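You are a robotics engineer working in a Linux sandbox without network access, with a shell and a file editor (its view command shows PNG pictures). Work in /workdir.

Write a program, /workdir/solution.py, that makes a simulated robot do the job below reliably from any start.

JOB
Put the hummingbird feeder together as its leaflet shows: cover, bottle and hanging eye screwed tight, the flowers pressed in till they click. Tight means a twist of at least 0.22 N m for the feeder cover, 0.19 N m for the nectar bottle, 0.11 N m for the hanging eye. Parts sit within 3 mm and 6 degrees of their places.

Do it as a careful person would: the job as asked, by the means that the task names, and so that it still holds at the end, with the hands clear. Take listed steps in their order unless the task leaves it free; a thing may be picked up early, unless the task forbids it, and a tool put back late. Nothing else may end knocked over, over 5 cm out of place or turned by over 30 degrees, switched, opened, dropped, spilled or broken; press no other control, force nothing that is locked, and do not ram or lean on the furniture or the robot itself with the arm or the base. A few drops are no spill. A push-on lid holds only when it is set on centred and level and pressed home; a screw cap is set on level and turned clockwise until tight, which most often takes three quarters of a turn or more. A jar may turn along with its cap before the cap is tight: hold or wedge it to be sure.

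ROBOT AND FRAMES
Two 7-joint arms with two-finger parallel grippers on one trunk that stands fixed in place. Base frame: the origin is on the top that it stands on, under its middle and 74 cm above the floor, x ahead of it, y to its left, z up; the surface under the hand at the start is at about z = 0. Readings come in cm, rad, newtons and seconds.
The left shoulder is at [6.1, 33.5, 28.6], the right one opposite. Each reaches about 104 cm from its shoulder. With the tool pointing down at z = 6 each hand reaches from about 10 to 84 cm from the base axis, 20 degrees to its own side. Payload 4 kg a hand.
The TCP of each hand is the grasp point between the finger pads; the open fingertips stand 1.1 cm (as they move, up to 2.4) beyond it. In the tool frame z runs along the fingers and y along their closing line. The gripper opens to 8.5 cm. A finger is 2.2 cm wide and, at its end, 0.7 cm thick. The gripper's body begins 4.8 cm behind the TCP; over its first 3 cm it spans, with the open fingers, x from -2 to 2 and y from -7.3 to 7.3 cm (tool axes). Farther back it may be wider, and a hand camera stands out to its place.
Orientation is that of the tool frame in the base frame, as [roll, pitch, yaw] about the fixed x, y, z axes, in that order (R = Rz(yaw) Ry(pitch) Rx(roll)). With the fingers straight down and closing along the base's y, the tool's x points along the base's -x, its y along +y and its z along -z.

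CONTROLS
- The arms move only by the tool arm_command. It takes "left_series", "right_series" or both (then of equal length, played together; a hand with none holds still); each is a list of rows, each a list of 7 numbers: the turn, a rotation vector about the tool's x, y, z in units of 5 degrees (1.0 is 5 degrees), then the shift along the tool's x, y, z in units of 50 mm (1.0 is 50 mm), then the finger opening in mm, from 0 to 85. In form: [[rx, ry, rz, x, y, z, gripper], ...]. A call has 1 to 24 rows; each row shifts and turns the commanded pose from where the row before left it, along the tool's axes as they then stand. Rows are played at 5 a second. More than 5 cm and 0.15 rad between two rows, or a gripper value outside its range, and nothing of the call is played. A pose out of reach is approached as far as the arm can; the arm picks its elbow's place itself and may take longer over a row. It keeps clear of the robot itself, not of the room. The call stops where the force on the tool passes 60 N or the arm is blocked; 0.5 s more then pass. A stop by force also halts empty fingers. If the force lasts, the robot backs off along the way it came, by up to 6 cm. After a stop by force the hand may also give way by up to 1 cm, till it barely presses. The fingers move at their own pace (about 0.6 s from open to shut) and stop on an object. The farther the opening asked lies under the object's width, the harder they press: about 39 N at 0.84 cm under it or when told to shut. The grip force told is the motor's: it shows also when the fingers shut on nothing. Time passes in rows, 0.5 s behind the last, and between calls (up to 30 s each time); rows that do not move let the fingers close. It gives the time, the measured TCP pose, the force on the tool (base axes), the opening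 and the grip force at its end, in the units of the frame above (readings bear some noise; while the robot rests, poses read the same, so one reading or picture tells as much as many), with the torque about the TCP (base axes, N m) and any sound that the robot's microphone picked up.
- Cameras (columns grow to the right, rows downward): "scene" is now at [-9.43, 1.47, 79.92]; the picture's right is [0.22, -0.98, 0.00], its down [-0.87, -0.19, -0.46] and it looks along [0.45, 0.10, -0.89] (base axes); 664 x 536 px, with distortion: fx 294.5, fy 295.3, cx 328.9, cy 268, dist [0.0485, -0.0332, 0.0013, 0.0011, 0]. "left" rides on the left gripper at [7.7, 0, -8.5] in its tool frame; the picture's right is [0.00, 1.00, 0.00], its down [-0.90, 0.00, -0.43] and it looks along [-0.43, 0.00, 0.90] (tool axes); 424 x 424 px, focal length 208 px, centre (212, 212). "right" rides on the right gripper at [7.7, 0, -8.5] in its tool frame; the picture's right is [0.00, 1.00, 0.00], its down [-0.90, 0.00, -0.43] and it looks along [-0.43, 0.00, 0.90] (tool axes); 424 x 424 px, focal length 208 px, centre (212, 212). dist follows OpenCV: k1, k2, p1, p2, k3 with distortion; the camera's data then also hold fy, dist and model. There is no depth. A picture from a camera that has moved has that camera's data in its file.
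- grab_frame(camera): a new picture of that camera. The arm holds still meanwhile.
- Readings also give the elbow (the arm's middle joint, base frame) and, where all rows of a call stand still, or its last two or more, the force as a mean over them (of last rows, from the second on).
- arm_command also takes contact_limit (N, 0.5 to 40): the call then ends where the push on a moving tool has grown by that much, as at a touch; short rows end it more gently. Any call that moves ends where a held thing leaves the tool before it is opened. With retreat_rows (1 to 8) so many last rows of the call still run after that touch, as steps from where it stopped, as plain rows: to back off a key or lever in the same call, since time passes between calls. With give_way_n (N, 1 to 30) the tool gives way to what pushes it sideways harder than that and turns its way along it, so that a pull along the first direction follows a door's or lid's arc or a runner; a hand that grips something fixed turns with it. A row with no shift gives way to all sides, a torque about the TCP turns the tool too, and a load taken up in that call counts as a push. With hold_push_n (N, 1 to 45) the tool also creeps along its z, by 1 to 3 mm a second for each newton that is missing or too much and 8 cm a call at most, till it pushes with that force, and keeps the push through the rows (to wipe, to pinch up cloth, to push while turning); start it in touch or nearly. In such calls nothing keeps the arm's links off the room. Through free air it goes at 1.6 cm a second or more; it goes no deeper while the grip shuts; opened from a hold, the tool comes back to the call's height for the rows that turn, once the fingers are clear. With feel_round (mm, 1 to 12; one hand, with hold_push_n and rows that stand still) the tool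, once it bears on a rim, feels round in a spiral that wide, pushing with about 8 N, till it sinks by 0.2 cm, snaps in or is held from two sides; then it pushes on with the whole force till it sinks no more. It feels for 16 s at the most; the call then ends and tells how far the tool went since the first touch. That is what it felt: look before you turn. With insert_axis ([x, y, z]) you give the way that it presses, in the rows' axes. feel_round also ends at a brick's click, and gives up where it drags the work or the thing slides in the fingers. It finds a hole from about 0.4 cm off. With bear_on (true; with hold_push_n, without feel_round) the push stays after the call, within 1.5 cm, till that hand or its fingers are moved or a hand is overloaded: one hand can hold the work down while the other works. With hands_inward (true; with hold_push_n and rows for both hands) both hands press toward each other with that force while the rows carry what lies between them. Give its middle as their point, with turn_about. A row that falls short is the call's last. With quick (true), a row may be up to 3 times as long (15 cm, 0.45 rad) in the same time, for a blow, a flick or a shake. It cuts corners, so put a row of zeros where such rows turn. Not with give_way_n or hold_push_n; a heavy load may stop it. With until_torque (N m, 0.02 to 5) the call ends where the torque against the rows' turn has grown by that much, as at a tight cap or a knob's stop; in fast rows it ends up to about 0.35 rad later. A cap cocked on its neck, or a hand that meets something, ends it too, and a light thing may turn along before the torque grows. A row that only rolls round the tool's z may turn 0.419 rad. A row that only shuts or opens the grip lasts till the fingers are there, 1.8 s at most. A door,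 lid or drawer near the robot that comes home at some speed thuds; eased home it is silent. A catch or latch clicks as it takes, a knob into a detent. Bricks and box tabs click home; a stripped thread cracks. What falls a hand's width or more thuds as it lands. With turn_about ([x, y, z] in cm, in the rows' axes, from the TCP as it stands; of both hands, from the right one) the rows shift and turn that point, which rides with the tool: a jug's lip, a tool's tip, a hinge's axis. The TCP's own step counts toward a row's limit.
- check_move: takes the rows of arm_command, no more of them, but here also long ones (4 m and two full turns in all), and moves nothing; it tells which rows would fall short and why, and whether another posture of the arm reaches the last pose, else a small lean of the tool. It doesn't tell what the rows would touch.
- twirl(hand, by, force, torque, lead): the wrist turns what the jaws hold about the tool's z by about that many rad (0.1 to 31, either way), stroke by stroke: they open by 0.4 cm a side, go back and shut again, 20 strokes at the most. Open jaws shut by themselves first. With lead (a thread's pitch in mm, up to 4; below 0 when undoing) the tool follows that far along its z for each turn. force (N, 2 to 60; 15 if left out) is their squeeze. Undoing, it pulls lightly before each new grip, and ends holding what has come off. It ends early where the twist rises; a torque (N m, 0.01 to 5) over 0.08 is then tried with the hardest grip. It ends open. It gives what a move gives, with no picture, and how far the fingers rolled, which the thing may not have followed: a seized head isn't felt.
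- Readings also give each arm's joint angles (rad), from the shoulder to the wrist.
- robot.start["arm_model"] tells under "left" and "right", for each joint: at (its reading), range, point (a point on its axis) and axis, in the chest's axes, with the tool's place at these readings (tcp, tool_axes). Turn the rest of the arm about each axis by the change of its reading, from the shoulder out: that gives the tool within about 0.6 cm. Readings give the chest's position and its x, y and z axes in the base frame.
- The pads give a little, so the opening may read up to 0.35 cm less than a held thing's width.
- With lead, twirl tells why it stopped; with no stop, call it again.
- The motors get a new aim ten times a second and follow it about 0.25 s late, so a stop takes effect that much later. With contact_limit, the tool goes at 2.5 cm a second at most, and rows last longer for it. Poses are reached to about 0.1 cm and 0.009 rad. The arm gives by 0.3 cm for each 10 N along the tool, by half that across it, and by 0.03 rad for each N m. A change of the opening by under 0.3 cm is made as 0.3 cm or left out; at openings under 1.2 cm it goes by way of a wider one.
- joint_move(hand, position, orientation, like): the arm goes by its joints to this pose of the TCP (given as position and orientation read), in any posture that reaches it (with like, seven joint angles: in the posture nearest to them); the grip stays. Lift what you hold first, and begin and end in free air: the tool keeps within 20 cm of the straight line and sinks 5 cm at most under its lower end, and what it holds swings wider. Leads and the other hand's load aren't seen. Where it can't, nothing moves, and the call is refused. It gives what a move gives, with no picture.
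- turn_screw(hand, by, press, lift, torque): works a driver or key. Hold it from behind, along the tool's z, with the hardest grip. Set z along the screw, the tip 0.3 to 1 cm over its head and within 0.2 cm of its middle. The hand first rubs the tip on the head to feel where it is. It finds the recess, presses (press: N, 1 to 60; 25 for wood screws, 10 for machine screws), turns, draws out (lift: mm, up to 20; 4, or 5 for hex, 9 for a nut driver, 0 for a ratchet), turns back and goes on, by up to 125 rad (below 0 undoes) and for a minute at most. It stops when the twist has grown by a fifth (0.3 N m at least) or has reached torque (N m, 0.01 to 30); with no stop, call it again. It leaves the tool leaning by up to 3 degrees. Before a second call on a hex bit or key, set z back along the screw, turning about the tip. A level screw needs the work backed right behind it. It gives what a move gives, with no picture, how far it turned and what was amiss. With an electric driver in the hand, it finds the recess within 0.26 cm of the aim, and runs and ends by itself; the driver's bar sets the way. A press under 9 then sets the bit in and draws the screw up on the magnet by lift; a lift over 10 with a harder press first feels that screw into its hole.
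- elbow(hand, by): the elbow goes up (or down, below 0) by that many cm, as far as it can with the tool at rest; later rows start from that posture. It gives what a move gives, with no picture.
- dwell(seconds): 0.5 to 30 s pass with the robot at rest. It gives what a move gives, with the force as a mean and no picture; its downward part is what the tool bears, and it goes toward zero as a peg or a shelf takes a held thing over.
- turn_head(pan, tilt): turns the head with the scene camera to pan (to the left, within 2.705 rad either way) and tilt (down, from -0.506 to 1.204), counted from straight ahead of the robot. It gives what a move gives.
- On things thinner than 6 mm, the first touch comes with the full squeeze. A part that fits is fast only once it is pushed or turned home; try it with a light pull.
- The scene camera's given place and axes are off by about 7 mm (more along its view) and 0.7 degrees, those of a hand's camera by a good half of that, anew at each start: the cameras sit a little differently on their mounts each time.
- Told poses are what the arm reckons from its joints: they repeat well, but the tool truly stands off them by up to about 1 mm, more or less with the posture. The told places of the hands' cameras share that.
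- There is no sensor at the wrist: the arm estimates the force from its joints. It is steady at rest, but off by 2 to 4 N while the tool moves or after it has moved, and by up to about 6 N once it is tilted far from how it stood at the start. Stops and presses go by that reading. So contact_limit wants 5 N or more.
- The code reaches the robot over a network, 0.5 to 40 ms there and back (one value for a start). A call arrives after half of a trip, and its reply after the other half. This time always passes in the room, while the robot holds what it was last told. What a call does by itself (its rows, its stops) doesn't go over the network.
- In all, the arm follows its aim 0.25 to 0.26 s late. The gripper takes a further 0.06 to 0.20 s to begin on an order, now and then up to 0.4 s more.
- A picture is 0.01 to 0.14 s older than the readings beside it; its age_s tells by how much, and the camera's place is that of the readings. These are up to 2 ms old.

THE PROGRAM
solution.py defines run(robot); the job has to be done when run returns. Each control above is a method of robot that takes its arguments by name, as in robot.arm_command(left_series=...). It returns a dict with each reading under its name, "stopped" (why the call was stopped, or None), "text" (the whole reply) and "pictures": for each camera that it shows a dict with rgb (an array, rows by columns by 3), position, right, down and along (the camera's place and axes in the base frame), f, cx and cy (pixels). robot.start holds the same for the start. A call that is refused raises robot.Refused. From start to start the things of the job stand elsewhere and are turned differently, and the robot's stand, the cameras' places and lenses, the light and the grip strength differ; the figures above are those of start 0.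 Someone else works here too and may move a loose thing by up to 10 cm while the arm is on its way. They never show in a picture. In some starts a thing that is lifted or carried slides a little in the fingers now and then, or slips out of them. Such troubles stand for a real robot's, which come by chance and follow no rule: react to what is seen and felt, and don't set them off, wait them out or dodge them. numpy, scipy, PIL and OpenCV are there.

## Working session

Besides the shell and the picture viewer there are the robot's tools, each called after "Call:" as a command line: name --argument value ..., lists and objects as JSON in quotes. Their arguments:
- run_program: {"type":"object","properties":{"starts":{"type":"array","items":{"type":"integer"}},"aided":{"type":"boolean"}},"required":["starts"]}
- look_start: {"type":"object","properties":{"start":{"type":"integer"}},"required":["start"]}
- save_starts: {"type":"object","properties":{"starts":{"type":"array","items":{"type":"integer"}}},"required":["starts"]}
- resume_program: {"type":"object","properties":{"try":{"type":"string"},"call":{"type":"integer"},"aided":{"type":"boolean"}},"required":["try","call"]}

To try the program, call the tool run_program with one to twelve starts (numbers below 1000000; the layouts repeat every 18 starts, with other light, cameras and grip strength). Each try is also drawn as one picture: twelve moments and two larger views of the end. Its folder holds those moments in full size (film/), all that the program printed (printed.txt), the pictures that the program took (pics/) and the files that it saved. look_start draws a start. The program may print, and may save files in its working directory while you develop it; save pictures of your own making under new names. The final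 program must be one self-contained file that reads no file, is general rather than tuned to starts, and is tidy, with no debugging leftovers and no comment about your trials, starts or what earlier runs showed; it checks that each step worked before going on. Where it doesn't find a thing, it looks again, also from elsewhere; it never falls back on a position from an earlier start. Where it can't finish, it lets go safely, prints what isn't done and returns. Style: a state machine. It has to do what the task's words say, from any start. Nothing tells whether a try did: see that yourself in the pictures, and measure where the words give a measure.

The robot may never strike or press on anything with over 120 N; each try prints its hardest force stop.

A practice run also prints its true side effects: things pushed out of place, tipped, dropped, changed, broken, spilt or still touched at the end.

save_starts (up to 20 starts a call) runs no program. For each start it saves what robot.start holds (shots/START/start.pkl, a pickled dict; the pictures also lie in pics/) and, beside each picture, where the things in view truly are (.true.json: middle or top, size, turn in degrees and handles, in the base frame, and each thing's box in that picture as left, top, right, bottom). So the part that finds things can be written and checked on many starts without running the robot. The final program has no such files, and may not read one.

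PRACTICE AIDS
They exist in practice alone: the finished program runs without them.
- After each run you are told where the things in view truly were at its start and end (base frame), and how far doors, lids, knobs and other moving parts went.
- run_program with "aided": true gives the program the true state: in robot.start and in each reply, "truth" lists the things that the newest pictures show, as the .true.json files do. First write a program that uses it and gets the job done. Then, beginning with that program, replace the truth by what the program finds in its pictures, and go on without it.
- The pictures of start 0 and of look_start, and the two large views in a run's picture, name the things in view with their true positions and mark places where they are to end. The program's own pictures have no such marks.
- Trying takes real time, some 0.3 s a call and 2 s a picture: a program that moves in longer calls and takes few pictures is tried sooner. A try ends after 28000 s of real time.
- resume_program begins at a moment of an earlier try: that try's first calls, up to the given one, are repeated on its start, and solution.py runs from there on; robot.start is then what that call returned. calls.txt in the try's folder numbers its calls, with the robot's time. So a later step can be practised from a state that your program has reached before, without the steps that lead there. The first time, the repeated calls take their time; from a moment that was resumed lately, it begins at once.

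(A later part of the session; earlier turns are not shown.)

```bash
cd /workdir; wc -l src/*.py dev.py; cat src/a_head.py src/b_motion.py
```

```text
   112 src/a_head.py
   384 src/b_motion.py
   271 src/c_vision.py
   257 src/d_finding.py
   208 src/e_scene.py
   400 src/f_hands.py
   232 src/g_job.py
   131 dev.py
  1995 total
"""Puts a hummingbird feeder together: ring, cover, five flowers, bottle, ant moat, hanging eye.

Lengths are in cm, angles in rad, forces in N; places are in the robot's base frame.
"""
from collections import Counter
from contextlib import contextmanager
from copy import copy
from dataclasses import dataclass, replace
from enum import Enum
from itertools import cycle, product

import cv2
import numpy as np
from scipy.linalg import block_diag
from scipy.spatial.transform import Rotation

UP = np.array([0.0, 0.0, 1.0])
TURN = 2 * np.pi
TABLE_TOP = 0.0
BOARD_TOP = 0.9
BOARD_HALF = np.array([17.0, 35.0])


class Setback(Exception):
    """A step did not work out; the state machine looks again and repeats it."""


class NoWay(Setback):
    """The arm finds no free way to a pose."""


class Refusal(Setback):
    """The robot has refused a call."""


# ---------------------------------------------------------------- geometry

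def vec(*values):
    return np.array(values, float)


def unit(v):
    return v / np.linalg.norm(v, axis=-1, keepdims=True)


def rot(rotvec):
    return Rotation.from_rotvec(rotvec).as_matrix()


def rotvec(matrix):
    return Rotation.from_matrix(matrix).as_rotvec()


def heading(angle):
    return np.stack([np.cos(angle), np.sin(angle), np.zeros_like(angle)], -1)


def bearing(v):
    return np.arctan2(v[..., 1], v[..., 0])


def wrap(angle, period=TURN):
    return (angle + period / 2) % period - period / 2


def flat_distance(a, b):
    return np.linalg.norm(a[..., :2] - b[..., :2], axis=-1)


def tool_axes(azimuth, tilt=0.0):
    """Tool pointing down with its camera toward `azimuth`, then tilted so that the camera rises."""
    return rot(UP * azimuth) @ np.diag([1.0, -1.0, -1.0]) @ rot([0.0, tilt, 0.0])


@dataclass
class Pose:
    p: np.ndarray
    R: np.ndarray

    def __matmul__(self, other):
        return Pose(self.p + self.R @ other.p, self.R @ other.R)

    def inverse(self):
        return Pose(-self.R.T @ self.p, self.R.T)

    def place(self, points):
        return np.asarray(points) @ self.R.T + self.p

    def moved(self, shift):
        return Pose(self.p + shift, self.R)

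    def turned(self, turn, about=None):
        about = self.p if about is None else about
        return Pose(about + rot(turn) @ (self.p - about), rot(turn) @ self.R)

    @property
    def axis(self):
        return self.R[:, 2]

    @property
    def lean(self):
        return np.arccos(np.clip(self.R[2, 2], -1, 1))


def line(start, goal, step=4.0, turn_step=0.13):
    """Poses that lead straight from `start` (left out) to `goal`."""
    turn = rotvec(goal.R @ start.R.T)
    count = int(np.ceil(max(np.linalg.norm(goal.p - start.p) / step, np.linalg.norm(turn) / turn_step, 1)))
    return [Pose(start.p + (goal.p - start.p) * s, rot(turn * s) @ start.R)
            for s in np.arange(1, count + 1) / count]


# ---------------------------------------------------------------- the robot's body and the room

NO_LOAD = np.empty((0, 4))
BASE_BERTH = 11.4
RISES = 0, 3, 7, 12, 18, 26


def finger_tip(gap):
    """How far the fingertips stand beyond the TCP at this opening."""
    return np.sqrt(5.715 ** 2 - (gap / 2 - 0.55) ** 2) - 3.255


def finger_spheres(gap):
    """Rows of x, y, z, radius in the tool frame that fill the two pads."""
    tip, y = finger_tip(gap), gap / 2
    one = [(x, y + dy, tip, 0.0) for x in (-1.1, 0.0, 1.1) for dy in (0.0, 0.7)]
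    one += [(x, y + 0.62, tip - back, 0.62) for x in (-0.5, 0.5) for back in (1.0, 2.0, 3.2)]
    return np.vstack([one, np.array(one) * [1, -1, 1, 1]])


def hand_spheres(gap):
    """The same for the knuckles, the gripper's body, the cameras and the wrist."""
    side = [(0, gap / 2 + 1.9, finger_tip(gap) - 4.8, 1.3), (0, gap / 4 + 3.3, -6.5, 1.5),
            (0, 2, -6.8, 2), (0, 1.5, -9, 2.5), (-5.2, 1.5, -9.3, 0.9), (-5.2, 1.5, -11, 0.9),
            (8.9, 0.6, -9.3, 0.9), (7, 0.6, -9.2, 0.9), (8.9, 0.6, -11, 0.9), (6.5, 3.3, -15.3, 1.7)]
    middle = [(0, 0, -12, 3.8), (5, 0, -13, 2.5), (0, 0, -17, 4.2), (0, 0, -22, 4.4), (0, 0, -27, 4.8)]
    return np.vstack([side, np.array(side) * [1, -1, 1, 1], middle])


class Chain:
    """Kinematics of one arm; every method takes a batch of postures or poses."""

    def __init__(self, model, origin, axes):
        chest = np.array(axes, float).T
        self.home = np.array(model['at'])
        self.low, self.high = np.array(model['range']).T
        self.points = np.array(model['point']) @ chest.T + origin
        self.axes = unit(np.array(model['axis']) @ chest.T)
        self.skew = np.array([np.cross(np.eye(3), axis) for axis in self.axes])
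        self.tool = Pose(chest @ model['tcp'] + origin, chest @ np.array(model['tool_axes']).T)

    def forward(self, q):
        """TCP places, tool axes, and a point on and the direction of every joint's axis."""
        q = np.atleast_2d(q)
        R, shift = np.tile(np.eye(3), (len(q), 1, 1)), np.zeros((len(q), 3))
        points, axes = np.empty((2, len(q), 7, 3))
        for j, skew in enumerate(self.skew):
            points[:, j], axes[:, j] = R @ self.points[j] + shift, R @ self.axes[j]
            angle = (q[:, j] - self.home[j])[:, None, None]
            R = R @ (np.eye(3) + np.sin(angle) * skew + (1 - np.cos(angle)) * (skew @ skew))
            shift = points[:, j] - R @ self.points[j]
        return R @ self.tool.p + shift, R @ self.tool.R, points, axes

    def step(self, q, p, R, drift=0.0, damping=1e-5):
        """Least change of the joints toward the poses (as the arm itself does it), and the miss before it."""
        tcp, tool, points, axes = self.forward(q)
        miss = np.hstack([(p - tcp) / 100, rotvec(R @ tool.transpose(0, 2, 1))])
        Jt = np.concatenate([np.cross(axes, tcp[:, None] - points) / 100, axes], 2)
        J = Jt.transpose(0, 2, 1)
        drift = np.broadcast_to(drift, q.shape)[..., None]
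        change = (Jt @ np.linalg.solve(J @ Jt + damping * np.eye(6), miss[..., None] - J @ drift) + drift)[..., 0]
        return change / np.maximum(1, np.abs(change).max(1, keepdims=True) / 0.4), np.linalg.norm(miss, axis=1)

    def solve(self, p, R):
        """Postures with the elbow high and the joints off their ends; NaN where a pose is out of reach."""
        q = np.tile(vec(0, 0.6, 0, 1.7, 0, 0.9, 0), (len(p), 1))
        q[:, 0] = bearing(p - 31 * R[:, :, 2] - self.points[0]) * np.sign(self.axes[0, 2])
        for k in range(50):
            drift = np.maximum(self.low + 0.5 - q, 0) - np.maximum(q - self.high + 0.5, 0)
            drift[:, 2] -= 0.3 * q[:, 2]
            change, miss = self.step(q, p, R, drift * (k < 42), 1e-3)
            q = wrap(q + change)
            q[:, 1::2] = np.clip(q[:, 1::2], self.low[1::2], self.high[1::2])
        return np.where(miss[:, None] < 2e-3, q, np.nan)

    def follow(self, q, path):
        """The postures that the arm takes when it runs through `path` from the posture q."""
        q, postures = np.atleast_2d(q), np.full((len(path), 7), np.nan)
        for k, pose in enumerate(path):
            for _ in range(3):
                change, miss = self.step(q, pose.p[None], pose.R[None])
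                q = q + change
            if not miss[0] < 2e-3 or (q < self.low - 0.02).any() or (q > self.high + 0.02).any():
                break
            postures[k] = q[0]
        return postures

    def slack(self, q):
        """Least way that a joint has left to its end, or to a stretched elbow or wrist."""
        ends = np.minimum(q - self.low, self.high - q).min(-1)
        return np.nan_to_num(np.minimum(ends, np.abs(q[..., [3, 5]]).min(-1) - 0.25), nan=-1.0)

    def link_spheres(self, q):
        """Spheres along the upper arm and the forearm, in the base frame."""
        _, _, points, _ = self.forward(q)
        shoulder, elbow, wrist = points[:, 1:2], points[:, 3:4], points[:, 5:6]
        share = np.linspace(0.25, 1, 5)[None, :, None]
        centres = np.hstack([shoulder + (elbow - shoulder) * share, elbow + (wrist - elbow) * share])
        return np.concatenate([centres, np.full(centres.shape[:2] + (1,), 5.3)], 2)


def spheres_at(spheres, p, R):
    """Tool-frame spheres carried to a batch of poses."""
    centres = spheres[:, :3] @ R.transpose(0, 2, 1) + p[:, None]
    return np.concatenate([centres, np.broadcast_to(spheres[:, 3:], centres.shape[:2] + (1,))], 2)


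def block(centre, top, half=(0.0, 0.0), radius=0.0):
    """An obstacle that stands on the table: a box with rounded corners, or a cylinder."""
    return (centre[0], centre[1], half[0], half[1], radius, top)


def clearance(spheres, blocks):
    """Least gap between each set of spheres and the blocks or the table."""
    blocks = np.array(blocks)
    centre, radius = spheres[..., None, :3], spheres[..., None, 3]
    beside = np.linalg.norm(np.maximum(np.abs(centre[..., :2] - blocks[:, :2]) - blocks[:, 2:4], 0), axis=-1)
    beside, above = beside - blocks[:, 4], centre[..., 2] - blocks[:, 5]
    inside = np.where((beside <= 0) & (above < 0), above, 0)
    gap = np.hypot(np.maximum(beside, 0), np.maximum(above, 0)) + inside - radius
    return np.minimum(gap.min(-1), spheres[..., 2] - spheres[..., 3] - TABLE_TOP).min(-1)


def is_direct(places):
    """Whether a way keeps as near to the straight line and as high as a move by the joints has to."""
    straight = np.linspace(places[0], places[-1], len(places))
    astray = np.linalg.norm(places[:, None] - straight, axis=-1).min(1)
    return astray.max() < 17 and places[:, 2].min() > straight[:, 2].min() - 4


class Link:
    """The connection to the robot; keeps the newest readings and counts the clicks that are heard."""

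    def __init__(self, robot):
        self.robot, self.last, self.clicks = robot, robot.start, 0

    def call(self, control, **arguments):
        try:
            reply = getattr(self.robot, control)(**arguments)
        except self.robot.Refused as refusal:
            raise Refusal(f'{control} was refused: {refusal}')
        if 'left_position' in reply:
            self.last = reply
        self.clicks += any(row.startswith('heard') and 'snap' in row for row in reply['text'].splitlines())
        return reply


class Arm:
    """One arm with its gripper and camera. All moves start from the measured pose."""

    def __init__(self, link, side, obstacles):
        start, outward = link.last, 1 if side == 'left' else -1
        self.link, self.side, self.obstacles = link, side, obstacles
        self.chain = Chain(start['arm_model'][side], start['chest position'], start['chest axes'])
        self.parking = Pose(vec(23, 58 * outward, 32), tool_axes(np.pi + 0.3 * outward))
        self.parked_posture = self.chain.solve(self.parking.p[None], self.parking.R[None])[0]
        self.camera = Camera()
        self.other = None
        self.opening = 8.5
        self.load = NO_LOAD

    def reading(self, name):
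        return np.array(self.link.last[f'{self.side}_{name}'], float)

    @property
    def pose(self):
        return Pose(self.reading('position'), Rotation.from_euler('xyz', self.reading('orientation')).as_matrix())

    @property
    def joints(self):
        return self.reading('joint angles')

    @property
    def gap(self):
        return float(self.reading('finger_gap'))

    @property
    def is_parked(self):
        return np.linalg.norm(self.pose.p - self.parking.p) < 3

    def look(self):
        picture = self.link.call('grab_frame', camera=self.side)['pictures'][self.side]
        return View(picture, self.camera, self.pose, self.gap)

    # ---- moves

    def rows(self, path):
        steps = [before.inverse() @ pose for before, pose in zip([self.pose, *path], path)]
        return np.round([[*np.degrees(rotvec(step.R)) / 5, *step.p / 5, self.opening * 10] for step in steps], 5).tolist()

    def can_play(self, path):
        """Asks the robot whether it would get through the poses."""
        reply = self.link.call('check_move', **{self.side + '_series': self.rows(path)})
        return f'{self.side} hand would fall short' not in reply

    def play(self, path, **options):
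        """Runs through the poses; returns the reply to the last call."""
        rows = self.rows(path)
        for first in range(0, len(rows), 24):
            reply = self.link.call('arm_command', **{self.side + '_series': rows[first:first + 24]}, **options)
            if reply['stopped']:
                break
        if len(self.load) and self.gap < 0.2:
            raise Setback('the part slipped out of the fingers')
        return reply

    def run(self, path):
        """A move through free air, which has to arrive."""
        reply = self.play(path)
        if not reply['stopped'] and 0.6 < np.linalg.norm(self.pose.p - path[-1].p) < 3:
            reply = self.play(line(self.pose, path[-1]))
        if reply['stopped'] or np.linalg.norm(self.pose.p - path[-1].p) > 1.2:
            raise Setback(f'the {self.side} arm did not arrive: {reply["stopped"]}')

    def go(self, goal, step=2.5):
        self.run(line(self.pose, goal, step))

    def shift(self, by, step=2.5):
        self.go(self.pose.moved(by), step)

    def settle(self, goal, tolerance=0.04):
        """Goes to a near goal and works off what friction in the joints leaves of the way."""
        for gain in (1, 1, 0.7, 0.5, 0.5, 0.5):
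            here = self.pose
            miss = np.r_[goal.p - here.p, rotvec(goal.R @ here.R.T)]
            if np.linalg.norm(miss * [1, 1, 0.5, 4, 4, 4]) < tolerance:
                break
            self.go(nudged(here, gain * miss), 1.5)
        if np.linalg.norm(goal.p - self.pose.p) > 0.4:
            raise Setback(f'the {self.side} arm is held up')

    def touch(self, goal, force=6.0, step=0.25):
        """Moves slowly toward the goal until the tool meets something; tells whether it did."""
        return bool(self.play(line(self.pose, goal, step), contact_limit=force)['stopped'])

    def hold_still(self, rows, **options):
        return self.play([self.pose] * rows, **options)

    def ease_off(self):
        """Takes back what the arm has given under a downward push."""
        force = max(self.reading('ft_force')[2] - 1, 0)
        self.play([self.pose.moved(UP * force * (0.015 + 0.013 * self.pose.axis[2] ** 2))])

    def push(self, force, **options):
        """Pushes straight down with this force, then lets up."""
        self.hold_still(10, hold_push_n=force, insert_axis=np.round(-self.pose.R[2], 4).tolist(), **options)
        self.ease_off()

    def set_opening(self, opening):
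        self.opening = opening
        self.hold_still(1)

    def roll_path(self, angle):
        here, count = self.pose, int(np.ceil(abs(angle) / 0.3))
        return [here.turned(here.axis * angle * k / count) for k in range(1, count + 1)]

    def roll_room(self, angle, blocks):
        """How much of a roll round the tool's axis the joints and the things about allow."""
        path = self.roll_path(angle)
        postures = self.chain.follow(self.joints, path)
        free = self.chain.slack(postures) > min(0.15, self.chain.slack(self.joints))
        free &= self.free_space(postures, blocks) > min(0, self.free_space(self.joints, blocks)[0] - 0.15)
        return angle * np.cumprod(free).mean()

    # ---- planning

    def free_space(self, q, blocks, gap=None, load=None, other_q=None):
        """Per posture, the least clearance; the bulky parts of the arm are given a wider berth."""
        gap = max(self.gap, self.opening) if gap is None else gap
        load = self.load if load is None else load
        other_q = self.other.joints if other_q is None else other_q
        q = np.nan_to_num(np.atleast_2d(q))
        p, R, _, _ = self.chain.forward(q)
        fingers = spheres_at(np.vstack([finger_spheres(gap), load]), p, R)
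        hand, links = spheres_at(hand_spheres(gap), p, R), self.chain.link_spheres(q)
        other_p, other_R, _, _ = self.other.chain.forward(other_q)
        other = np.hstack([spheres_at(hand_spheres(8.5), other_p, other_R), self.other.chain.link_spheres(other_q)])[0]
        body = np.hstack([hand, links])
        apart = np.linalg.norm(body[:, :, None, :3] - other[:, :3], axis=-1) - body[:, :, None, 3] - other[:, 3]
        trunk = [block(self.other.chain.points[0], 34, radius=5.5), block((0, 0), 80, radius=4)]
        own_base = block(self.chain.points[0], 34, radius=5.4)
        berth = np.min([flat_distance(p - 6 * R[:, :, 2], arm.chain.points[0]) for arm in (self, self.other)], 0)
        return np.min([clearance(fingers, blocks + trunk + [own_base]),
                       clearance(hand, blocks + trunk + [own_base]) - 0.4,
                       clearance(links, blocks + trunk) - 2, apart.min((1, 2)) - 2, berth - BASE_BERTH], 0)

    def rate(self, poses, blocks, gap, load=NO_LOAD, margin=0.1):
        """For each pose a cost that is infinite where it can't be taken with this margin, the other arm parked."""
        p, R = np.array([pose.p for pose in poses]), np.array([pose.R for pose in poses])
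        cost = np.full(len(poses), np.inf)
        free = clearance(spheres_at(np.vstack([finger_spheres(gap), hand_spheres(gap)]), p, R), blocks) > margin
        if free.any():
            q = self.chain.solve(p[free], R[free])
            slack, room = self.chain.slack(q), self.free_space(q, blocks, gap, load, self.other.parked_posture)
            effort = 2 * np.maximum(0.45 - slack, 0) + 0.3 * np.abs(q[:, 2]) + 2 * np.maximum(0.5 - room, 0)
            cost[free] = np.where((slack > 0.1 + margin / 3) & (room > margin), effort, np.inf)
        return cost

    def passable(self, postures):
        """Whether a way keeps off the joints' ends and off things, except as near as its ends lie."""
        if self.chain.slack(postures).min() < min(0.04, self.chain.slack(postures[0]) - 0.01):
            return False
        room, (p, R, _, _) = self.free_space(postures, self.obstacles()), self.chain.forward(postures)
        ends = [room[k] + 0.2 * np.linalg.norm(p - p[k], axis=1) for k in (0, -1)]
        return bool((room >= np.minimum(1.5, np.minimum(*ends) - 0.2)).all())

    def swing(self, start, goal, twist):
        """Poses on an arc round the shoulder, along which the tool twists by about `twist` round the vertical."""
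        quaternion = Rotation.from_matrix(goal.R @ start.R.T).as_quat()
        twist += wrap(2 * np.arctan2(quaternion[2], quaternion[3]) - twist)
        rest = rotvec(rot(-UP * twist) @ goal.R @ start.R.T)
        base = self.chain.points[0] * [1, 1, 0]
        a, b = start.p - base, goal.p - base
        sweep, radii = wrap(bearing(b) - bearing(a)), (np.hypot(*a[:2]), np.hypot(*b[:2]))
        length = np.linalg.norm([sweep * max(radii), radii[1] - radii[0], b[2] - a[2]])
        count = int(np.ceil(max(length / 3.5, np.hypot(twist, np.linalg.norm(rest) * 1.2) / 0.135, 1)))
        return [Pose(base + heading(bearing(a) + sweep * s) * np.interp(s, (0, 1), radii) + UP * (a + (b - a) * s),
                     rot(UP * twist * s) @ rot(rest * s) @ start.R) for s in np.arange(1, count + 1) / count]

    def exits(self, pose, q, level):
        """Free ways from the pose up to a level: straight, or first back along the tool, or away from the shoulder
        or toward it. Gives the poses and the postures of each, beginning with the given ones."""
        outward = heading(bearing(pose.p - self.chain.points[0]))
        aside = [16 * outward + 4 * UP] if flat_distance(pose.p, self.chain.points[0]) < 60 else [3 * UP - 8 * outward]
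        for first in [0 * UP, 9 * outward + 2 * UP, -6 * pose.axis] + aside:
            path = [pose] + (line(pose, pose.moved(first), 3.0) if first.any() else [])
            if level > path[-1].p[2]:
                path += line(path[-1], path[-1].moved(UP * (level - path[-1].p[2])), 3.0)
            postures = np.vstack([q, self.chain.follow(q, path[1:])])
            if self.passable(postures):
                yield path, postures

    def travel(self, goal, then=(), rises=(-np.inf, *RISES)):
        """Goes to the goal over a low free way, and arrives in a posture from which it can go on through `then`."""
        posture = self.chain.solve(goal.p[None], goal.R[None])[0]
        if np.isnan(posture).any():
            raise NoWay(f'the {self.side} arm does not reach there')
        start, onward, by_joints = self.pose, [pose for pair in zip([goal, *then], then) for pose in line(*pair)], []
        for level in max(start.p[2], goal.p[2]) + np.array(rises):
            for (up, rising), (down, sinking) in product(self.exits(start, self.joints, level),
                                                         self.exits(goal, posture, level)):
                between = np.linspace(rising[-1], sinking[-1], 30)
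                _, tools, _, _ = self.chain.forward(between)
                twist = rotvec(tools[1:] @ tools[:-1].transpose(0, 2, 1))[:, 2].sum()
                path = self.swing(up[-1], down[-1], twist) + down[-2::-1]
                postures = np.vstack([rising, self.chain.follow(rising[-1], path)])
                if self.passable(postures) and self.can_go_on(postures[-1], posture, onward):
                    return self.run(up[1:] + path)
                by_joints.append((up, down, between, np.vstack([rising, between, sinking[::-1]])))
        for up, down, between, postures in by_joints:
            if self.passable(postures):
                self.run(up)
                if self.move_joints(between):
                    return self.run(down[::-1])
                return self.travel(goal, then, rises[3:])
        raise NoWay(f'no free way for the {self.side} arm')

    def move_joints(self, postures):
        """Goes through the postures by the joints, in legs that are about straight; tells whether the robot did."""
        places, tools, _, _ = self.chain.forward(postures)
        if len(postures) > 4 and not is_direct(places):
            half = len(postures) // 2
            return self.move_joints(postures[:half + 1]) and self.move_joints(postures[half:])
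        try:
            self.link.call('joint_move', hand=self.side, position=places[-1].tolist(), like=postures[-1].tolist(),
                           orientation=Rotation.from_matrix(tools[-1]).as_euler('xyz').tolist())
        except Refusal:
            return False
        if np.linalg.norm(self.pose.p - places[-1]) > 1.2:
            raise Setback(f'the {self.side} arm did not arrive')
        return True

    def can_go_on(self, q, best, onward):
        """Whether the posture q serves about as well as the best one for the poses that follow."""
        postures = np.vstack([q, self.chain.follow(q, onward)])
        return (np.abs(q - best).max() < 0.9 and self.chain.slack(q) > min(0.25, self.chain.slack(best) - 0.05)
                and self.chain.slack(postures).min() > 0.06
                and clearance(self.chain.link_spheres(postures), self.obstacles()).min() > 1)

    def park(self):
        if not self.is_parked:
            self.travel(self.parking)
```

```bash
cd /workdir; cat src/c_vision.py
```

```text
# ---------------------------------------------------------------- shapes, as lists of coloured convex pieces

RED, YELLOW, BRASS, WHITE, GLASS, STEEL, HOLE, TEAL, HIDDEN = range(1, 10)
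FRINGES = np.array([0.4, 0.4, 1.0, 0.4, 1.5, 0.4, 0.4, 0.4, 0.4])
HOLE_RING = 4.3
HOLE_ANGLES = np.arange(5) * TURN / 5


def drum(colour, low, high, radius, top_radius=None, at=0.0):
    count = 48 if radius > 2 else 20
    circle = heading(np.arange(count) * TURN / count)
    return [(colour, np.vstack([circle * radius + UP * low, circle * (top_radius or radius) + UP * high]) + at)]


def corners(xs, ys, zs):
    return np.array([(x, y, z) for x in xs for y in ys for z in zs], float)


def hoop(colour, low, high, inner, outer, count=40):
    ends = [heading(vec(k, k + 1) * TURN / count) for k in range(count)]
    return [(colour, np.vstack([end * r + UP * z for r in (inner, outer) for z in (low, high)])) for end in ends]


def wire_loop(colour, height, radius, wire, count=14):
    """A torus that stands in the x-z plane."""
    section = heading(np.arange(10) * TURN / 10) * wire + [radius, 0, 0]
    sections = [section @ rot([0, TURN * k / count, 0]).T + UP * height for k in range(count + 1)]
    return [(colour, np.vstack(pair)) for pair in zip(sections, sections[1:])]


def shifted(shape, by):
    return [(colour, points + by) for colour, points in shape]


def gripper_pieces(gap):
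    """Convex sets of points, in the tool frame, that cover what the gripper hides from its own camera."""
    tip, y = finger_tip(gap), gap / 2
    pad = corners((-1.15, 1.15), (y, y + 1.4), (tip - 0.6, tip - 3.9))
    knuckle = corners((-1.4, 1.4), (y, y + 3.1), (tip - 4.3, tip - 5.6))
    link, root = corners((-2, 2), (y - 0.4, y + 1.2), (tip - 3, tip - 4.2)), corners((-2, 2), (0.6, 6.6), (-6, -8))
    side = [np.vstack([corners((-1.1, 1.1), (y, y + 0.8), (tip,)), pad]), np.vstack([pad[1::2], knuckle]),
            np.vstack([link, knuckle, root])]
    body = np.vstack([corners((-2, 2), (-2.2, 2.2), (-4.6,)), corners((-3, 3), (-4.2, 4.2), (-6.5, -8))])
    return side + [points * [1, -1, 1] for points in side] + [body]


BOARD_SHAPE = [(TEAL, corners((-17, 17), (-35, 35), (-0.8, 0)))]
LEAFLET_SHAPE = [(WHITE, np.array([(z / 2, y, z) for y in (-21, 21) for z in (0.6, 26.5)]))]
HOLDER_SHAPE = hoop(WHITE, 1.2, 1.5, 1.7, 2.1, 24)
SLEEVE_SHAPE = hoop(WHITE, 1.1, 1.3, 0.42, 0.92, 12)
BASIN_SHAPE = drum(RED, 0, 0.6, 6.3) + drum(RED, 0.6, 3.4, 5.65)
HOOPS_SHAPE = hoop(RED, 0.25, 1, 5.8, 6.32) + hoop(RED, 0.15, 1, 7.82, 8.45)
RING_SHAPE = HOOPS_SHAPE + [(RED, corners((6.2, 7.9), (-0.22, 0.22), (0.4, 0.9)) @ rot(UP * angle).T)
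                            for angle in HOLE_ANGLES]
LID_SHAPE = drum(RED, 0, 1.4, 6.26) + drum(RED, 1.4, 3.4, 2.1)
HOLE_SHAPES = [drum(HOLE, 1.4, 1.4, 0.36, at=heading(angle) * HOLE_RING) for angle in HOLE_ANGLES]
COVER_SHAPE = sum(HOLE_SHAPES, LID_SHAPE)
BLOSSOM_SHAPE = drum(WHITE, 1.65, 2.25, 1.22) + drum(YELLOW, 2.05, 2.3, 0.51) + drum(YELLOW, 2.3, 2.4, 0.51, 0.25)
FLOWER_SHAPE = drum(YELLOW, 0, 1.15, 0.35) + drum(WHITE, 1.15, 1.65, 0.55, 1.2) + BLOSSOM_SHAPE
CAP_SHAPE = drum(RED, 12.15, 13.22, 2.875)
GLASS_SHAPE = (drum(GLASS, 0, 2.2, 1.52) + drum(GLASS, 2.2, 3.9, 1.52, 2.66) + drum(GLASS, 3.9, 4.6, 2.66, 2.82)
               + drum(GLASS, 4.6, 12.15, 2.82))
STUD_SHAPE = drum(STEEL, 13.22, 16.7, 0.26)
BOTTLE_SHAPE = GLASS_SHAPE + CAP_SHAPE + STUD_SHAPE
MOAT_SHAPE = drum(RED, 0, 2.2, 2.45, 2.71)
EYE_SHAPE = drum(BRASS, 0, 1.9, 0.77) + wire_loop(BRASS, 3.17, 1.19, 0.3)


# ---------------------------------------------------------------- pictures

def ramp(values, zero, one):
    return np.clip((values - zero) / (one - zero), 0, 1)


def disc(size):
    return cv2.getStructuringElement(cv2.MORPH_ELLIPSE, (size, size))


def sample(image, pixels):
    """The image, read between its pixels."""
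    grid = pixels.reshape(-1, pixels.shape[-2], 2).astype(np.float32)
    values = cv2.remap(image, grid, None, cv2.INTER_LINEAR, borderMode=cv2.BORDER_REPLICATE)
    return values.reshape(pixels.shape[:-1] + image.shape[2:])


class Camera:
    """What is learnt about a hand camera: how it sits on its mount, and its colour cast."""

    def __init__(self):
        self.mount = Pose(np.zeros(3), np.eye(3))
        self.cast = None
        self.calibrated = False


class View:
    """One picture of a hand camera."""

    def __init__(self, picture, camera, tool, gap):
        self.camera, self.tool = camera, tool
        axes = np.stack([picture['right'], picture['down'], picture['along']], 1)
        self.told = Pose(vec(*picture['position']), Rotation.from_matrix(axes).as_matrix())
        self.focal, self.centre = picture['f'], vec(picture['cx'], picture['cy'])
        self.rgb = cv2.GaussianBlur(picture['rgb'].astype(np.float32), (0, 0), 0.6) + 4
        self.size = np.array(self.rgb.shape[1::-1])
        self.colours = self.classify()
        self.blind = np.zeros(self.rgb.shape[:2], np.uint8)
        for points in gripper_pieces(gap):
            cv2.fillConvexPoly(self.blind, cv2.convexHull(np.int32(self.project(tool.place(points)))), 1)
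        self.blind = cv2.dilate(self.blind, np.ones((5, 5) if camera.calibrated else (21, 21))) > 0

    def classify(self):
        """For each colour, how well every pixel matches it."""
        red, green, blue = cv2.split(self.rgb)
        warm, cool = np.log(red / green), np.log(blue / green)
        teal = (warm < -0.35) & (np.abs(cool) < 0.3)
        if self.camera.cast is None and teal.mean() > 0.05:
            self.camera.cast = np.median(warm[teal]) + 0.55, np.median(cool[teal])
        cast = self.camera.cast or (0, 0)
        warm, cool = warm - cast[0], cool - cast[1]
        rosy = warm + 1.2 * np.minimum(cool, 0)
        around = cv2.morphologyEx(red, cv2.MORPH_CLOSE, disc(19))
        rough = cv2.morphologyEx(np.log(green), cv2.MORPH_GRADIENT, disc(3))
        wood = ramp(warm, -0.1, 0.02) * ramp(cool, -0.55, -0.42) * ramp(rough, 0.3, 0.15)
        wood = cv2.dilate(cv2.erode(wood, disc(7)), disc(9))
        light = green / np.percentile(green, 80)
        white = ramp(warm, -0.42, -0.2) * ramp(warm - cool, 0.36, 0.2) * ramp(light, 0.15, 0.35)
        by_white = cv2.dilate(cv2.erode(white, disc(3)), disc(13)) * (1 - wood)
        yellow = np.maximum(ramp(-cool, 0.38, 0.65), ramp(-cool, 0.15, 0.4) * by_white)
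        brass = np.maximum(ramp(warm, -0.4, -0.15) * ramp(cool, -0.05, -0.18), ramp(cool, -0.13, -0.25))
        return {RED: 0.75 * ramp(rosy, 0.06, 0.24) + 0.25 * ramp(rosy, 0.25, 0.7),
                YELLOW: yellow * ramp(warm, 0.75, 0.55),
                BRASS: brass * ramp(warm, 0.75, 0.55) * (1 - wood),
                WHITE: white,
                GLASS: ramp(warm, -0.48, -0.38) * ramp(warm, 0.08, -0.02) * ramp(light, 0.45, 0.7),
                STEEL: ramp(warm, -0.4, -0.15) * ramp(warm, 0.7, 0.25) * ramp(cool, -0.25, -0.1),
                HOLE: ramp(red / around, 0.85, 0.45),
                TEAL: ramp(warm, -0.15, -0.4)}

    @property
    def pose(self):
        return self.told @ self.camera.mount

    def carried_to(self, tool):
        """The same camera with the hand at another pose, to tell what would be in sight from there."""
        view = copy(self)
        view.tool, view.told = tool, tool @ self.tool.inverse() @ self.told
        return view

    def without(self, thing):
        """The same picture, blind to where the thing shows."""
        view = copy(self)
        view.blind = cv2.dilate(self.paint([thing])[0], np.ones((3, 3))) > 0
        return view

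    def project(self, points):
        pose = self.pose
        local = (points - pose.p) @ pose.R
        return local[..., :2] / np.maximum(local[..., 2:], 0.3) * self.focal + self.centre

    def inside(self, pixels):
        return ((pixels > 2) & (pixels < self.size - 3)).all(-1)

    def paint(self, things):
        """A picture of the things, (shape, pose) each: per pixel the nearest piece's colour, plus 16 for
        all things but the first; and the outline of each of the first thing's pieces."""
        labels, pieces, outlines = np.zeros(self.size[::-1], np.uint8), [], []
        eye = self.pose.p
        for number, (shape, pose) in enumerate(things):
            points = pose.place(np.vstack([piece for _, piece in shape]))
            pixels, first = self.project(points).astype(np.float32), 0
            for colour, piece in shape:
                hull = first + cv2.convexHull(pixels[first:first + len(piece)], returnPoints=False)[:, 0]
                depth = np.linalg.norm(pose.p + pose.axis * (piece[0, 2] + piece[-1, 2]) / 2 - eye)
                pieces.append((depth, colour + 16 * (number > 0 and colour != HIDDEN), pixels[hull]))
                first += len(piece)
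                if number == 0 and colour != HIDDEN:
                    outlines.append((colour, points[hull], pixels[hull]))
        for _, label, polygon in sorted(pieces, key=lambda piece: -piece[0]):
            cv2.fillConvexPoly(labels, np.round(polygon * 8).astype(np.int32), label, shift=3)
        labels[self.blind] = HIDDEN
        return labels, outlines

    def contrast(self, things):
        """Per colour of the first thing: how much better it fills its silhouette than the border round it,
        and how many pixels of it are in sight."""
        labels, outlines = self.paint(things)
        extent = np.vstack([pixels for _, _, pixels in outlines])
        (left, top), (right, bottom) = np.clip([extent.min(0) - 6, extent.max(0) + 6], 0, self.size).astype(int)
        labels, result = labels[top:bottom, left:right], {}
        for colour in {colour for colour, _, _ in outlines}:
            own, seen = labels == colour, self.colours[colour][top:bottom, left:right]
            if own.sum() > 3:
                border = cv2.dilate(own.astype(np.uint8), np.ones((7, 7))) & (labels % 16 != colour) & (labels != HIDDEN)
                result[colour] = seen[own].mean() - seen[border > 0].sum() / max(border.sum(), 1), own.sum()
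        return result

    def contour(self, things):
        """Points on the first thing's visible contour, with their outward normals in the picture and colours."""
        labels, outlines = self.paint(things)
        colours = np.concatenate([np.full(len(points), colour) for colour, points, _ in outlines])
        starts, ends = (np.vstack([np.roll(points, -k, 0) for _, points, _ in outlines]) for k in (0, 1))
        sides = self.project(ends) - self.project(starts)
        lengths = np.linalg.norm(sides, axis=1)
        along = np.arange(0.1, lengths.sum(), max(1.5, lengths.sum() / 2500))
        side = np.searchsorted(np.cumsum(lengths), along)
        share = (np.cumsum(lengths)[side] - along) / lengths[side]
        points = ends[side] + (starts - ends)[side] * share[:, None]
        normals, colours, pixels = unit(sides[side][:, ::-1] * [1, -1]), colours[side], self.project(points)
        inner, outer = (labels[tuple(np.clip(np.round(pixels + normals * way), 0, self.size - 1).astype(int).T[::-1])]
                        for way in (-0.8, 1.8))
        free = self.inside(pixels) & (inner == colours) & (outer % 16 != colours) & (outer != HIDDEN)
        return points[free], normals[free], colours[free]

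    def edges(self, points, normals, colours, reach):
        """For each contour point, how far along its normal the picture has a matching edge, and how clear it is."""
        steps = np.arange(-reach - 1.5, reach + 1.6, 0.5)
        pixels = self.project(points)[:, None] + normals[:, None] * steps[:, None]
        rgb, match = sample(self.rgb, pixels), np.zeros(pixels.shape[:2])
        for colour in set(colours):
            match[colours == colour] = sample(self.colours[colour], pixels[colours == colour])
        change = np.linalg.norm(rgb[:, 2:-4] - rgb[:, 4:-2], axis=-1) / rgb[:, 3:-3].max(-1) ** 0.25
        gate = ramp(match[:, :-6] - match[:, 6:], 0.1, 0.5)
        strength, steps, rows = change * gate, steps[3:-3], np.arange(len(points))
        peaks = strength[:, 1:-1] * (strength[:, 1:-1] >= np.maximum(strength[:, :-2], strength[:, 2:]))
        best = 1 + (peaks * np.exp(-0.7 * (steps[1:-1] / reach) ** 2)).argmax(1)
        before, peak, after = (strength[rows, best + k] for k in (-1, 0, 1))
        offset = steps[best] + 0.25 * np.clip((after - before) / np.maximum(2 * peak - before - after, 1e-6), -2, 2)
        return offset, gate[rows, best] * (peaks.max(1) > 0)


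def nudged(pose, change):
    return Pose(pose.p + change[:3], rot(change[3:]) @ pose.R)


def fit(shape, prior, spread, views, others=(), start=None, axes=np.eye(6), reaches=(8, 5, 3, 2), mount_spread=None):
    """The pose at which the shape's contour lies best on the edges in the views, and the share of the contour
    that the views confirm. `spread` tells how far it may be from the prior: shifts and turns along `axes`.
    With a `mount_spread` the camera's place on its mount is corrected too. Each colour may show wider or
    narrower than it is by about its fringe, in pixels."""
    pose, camera = start or prior, views[0].camera
    stiffness = block_diag(axes @ np.diag(1 / np.square(spread)) @ axes.T, np.diag(1 / FRINGES ** 2),
                           np.diag(1 / np.square(mount_spread or [])))
    for reach in reaches:
        rows = []
        for view in views:
            points, normals, colours = view.contour([(shape, pose), *others])
            if len(points):
                eye = view.pose
                local = (points - eye.p) @ eye.R
                slope = np.c_[normals, -(normals * local[:, :2]).sum(1) / local[:, 2]] * view.focal / local[:, 2:]
                pull = slope @ eye.R.T
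                rows.append(np.c_[pull, np.cross(points - pose.p, pull), np.eye(HIDDEN)[colours],
                                  -slope, -np.cross(local, slope), *view.edges(points, normals, colours, reach),
                                  1 / np.sqrt(1 + np.bincount(colours)[colours] / 6)])
        if not rows:
            return prior, 0.0
        slopes, (offsets, clear, share) = np.vstack(rows)[:, :len(stiffness)], np.vstack(rows)[:, -3:].T
        astray = np.r_[pose.p - prior.p, rotvec(pose.R @ prior.R.T), np.zeros(HIDDEN),
                       camera.mount.p, rotvec(camera.mount.R)][:len(stiffness)]
        miss = offsets
        for width in (reach, reach / 2, reach / 3, reach / 3):
            weights = clear * share / 0.6 ** 2 / (1 + (miss / max(width, 1.0)) ** 2) ** 2
            change = np.linalg.solve(slopes.T * weights @ slopes + stiffness,
                                     slopes.T @ (weights * offsets) - stiffness @ astray)
            miss = offsets - slopes @ change
        pose = nudged(pose, change[:6])
        if mount_spread:
            camera.mount = camera.mount @ Pose(change[-6:-3], rot(change[-3:]))
    return pose, float(np.average((clear > 0.5) & (np.abs(miss) < 1.1), weights=share))
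```

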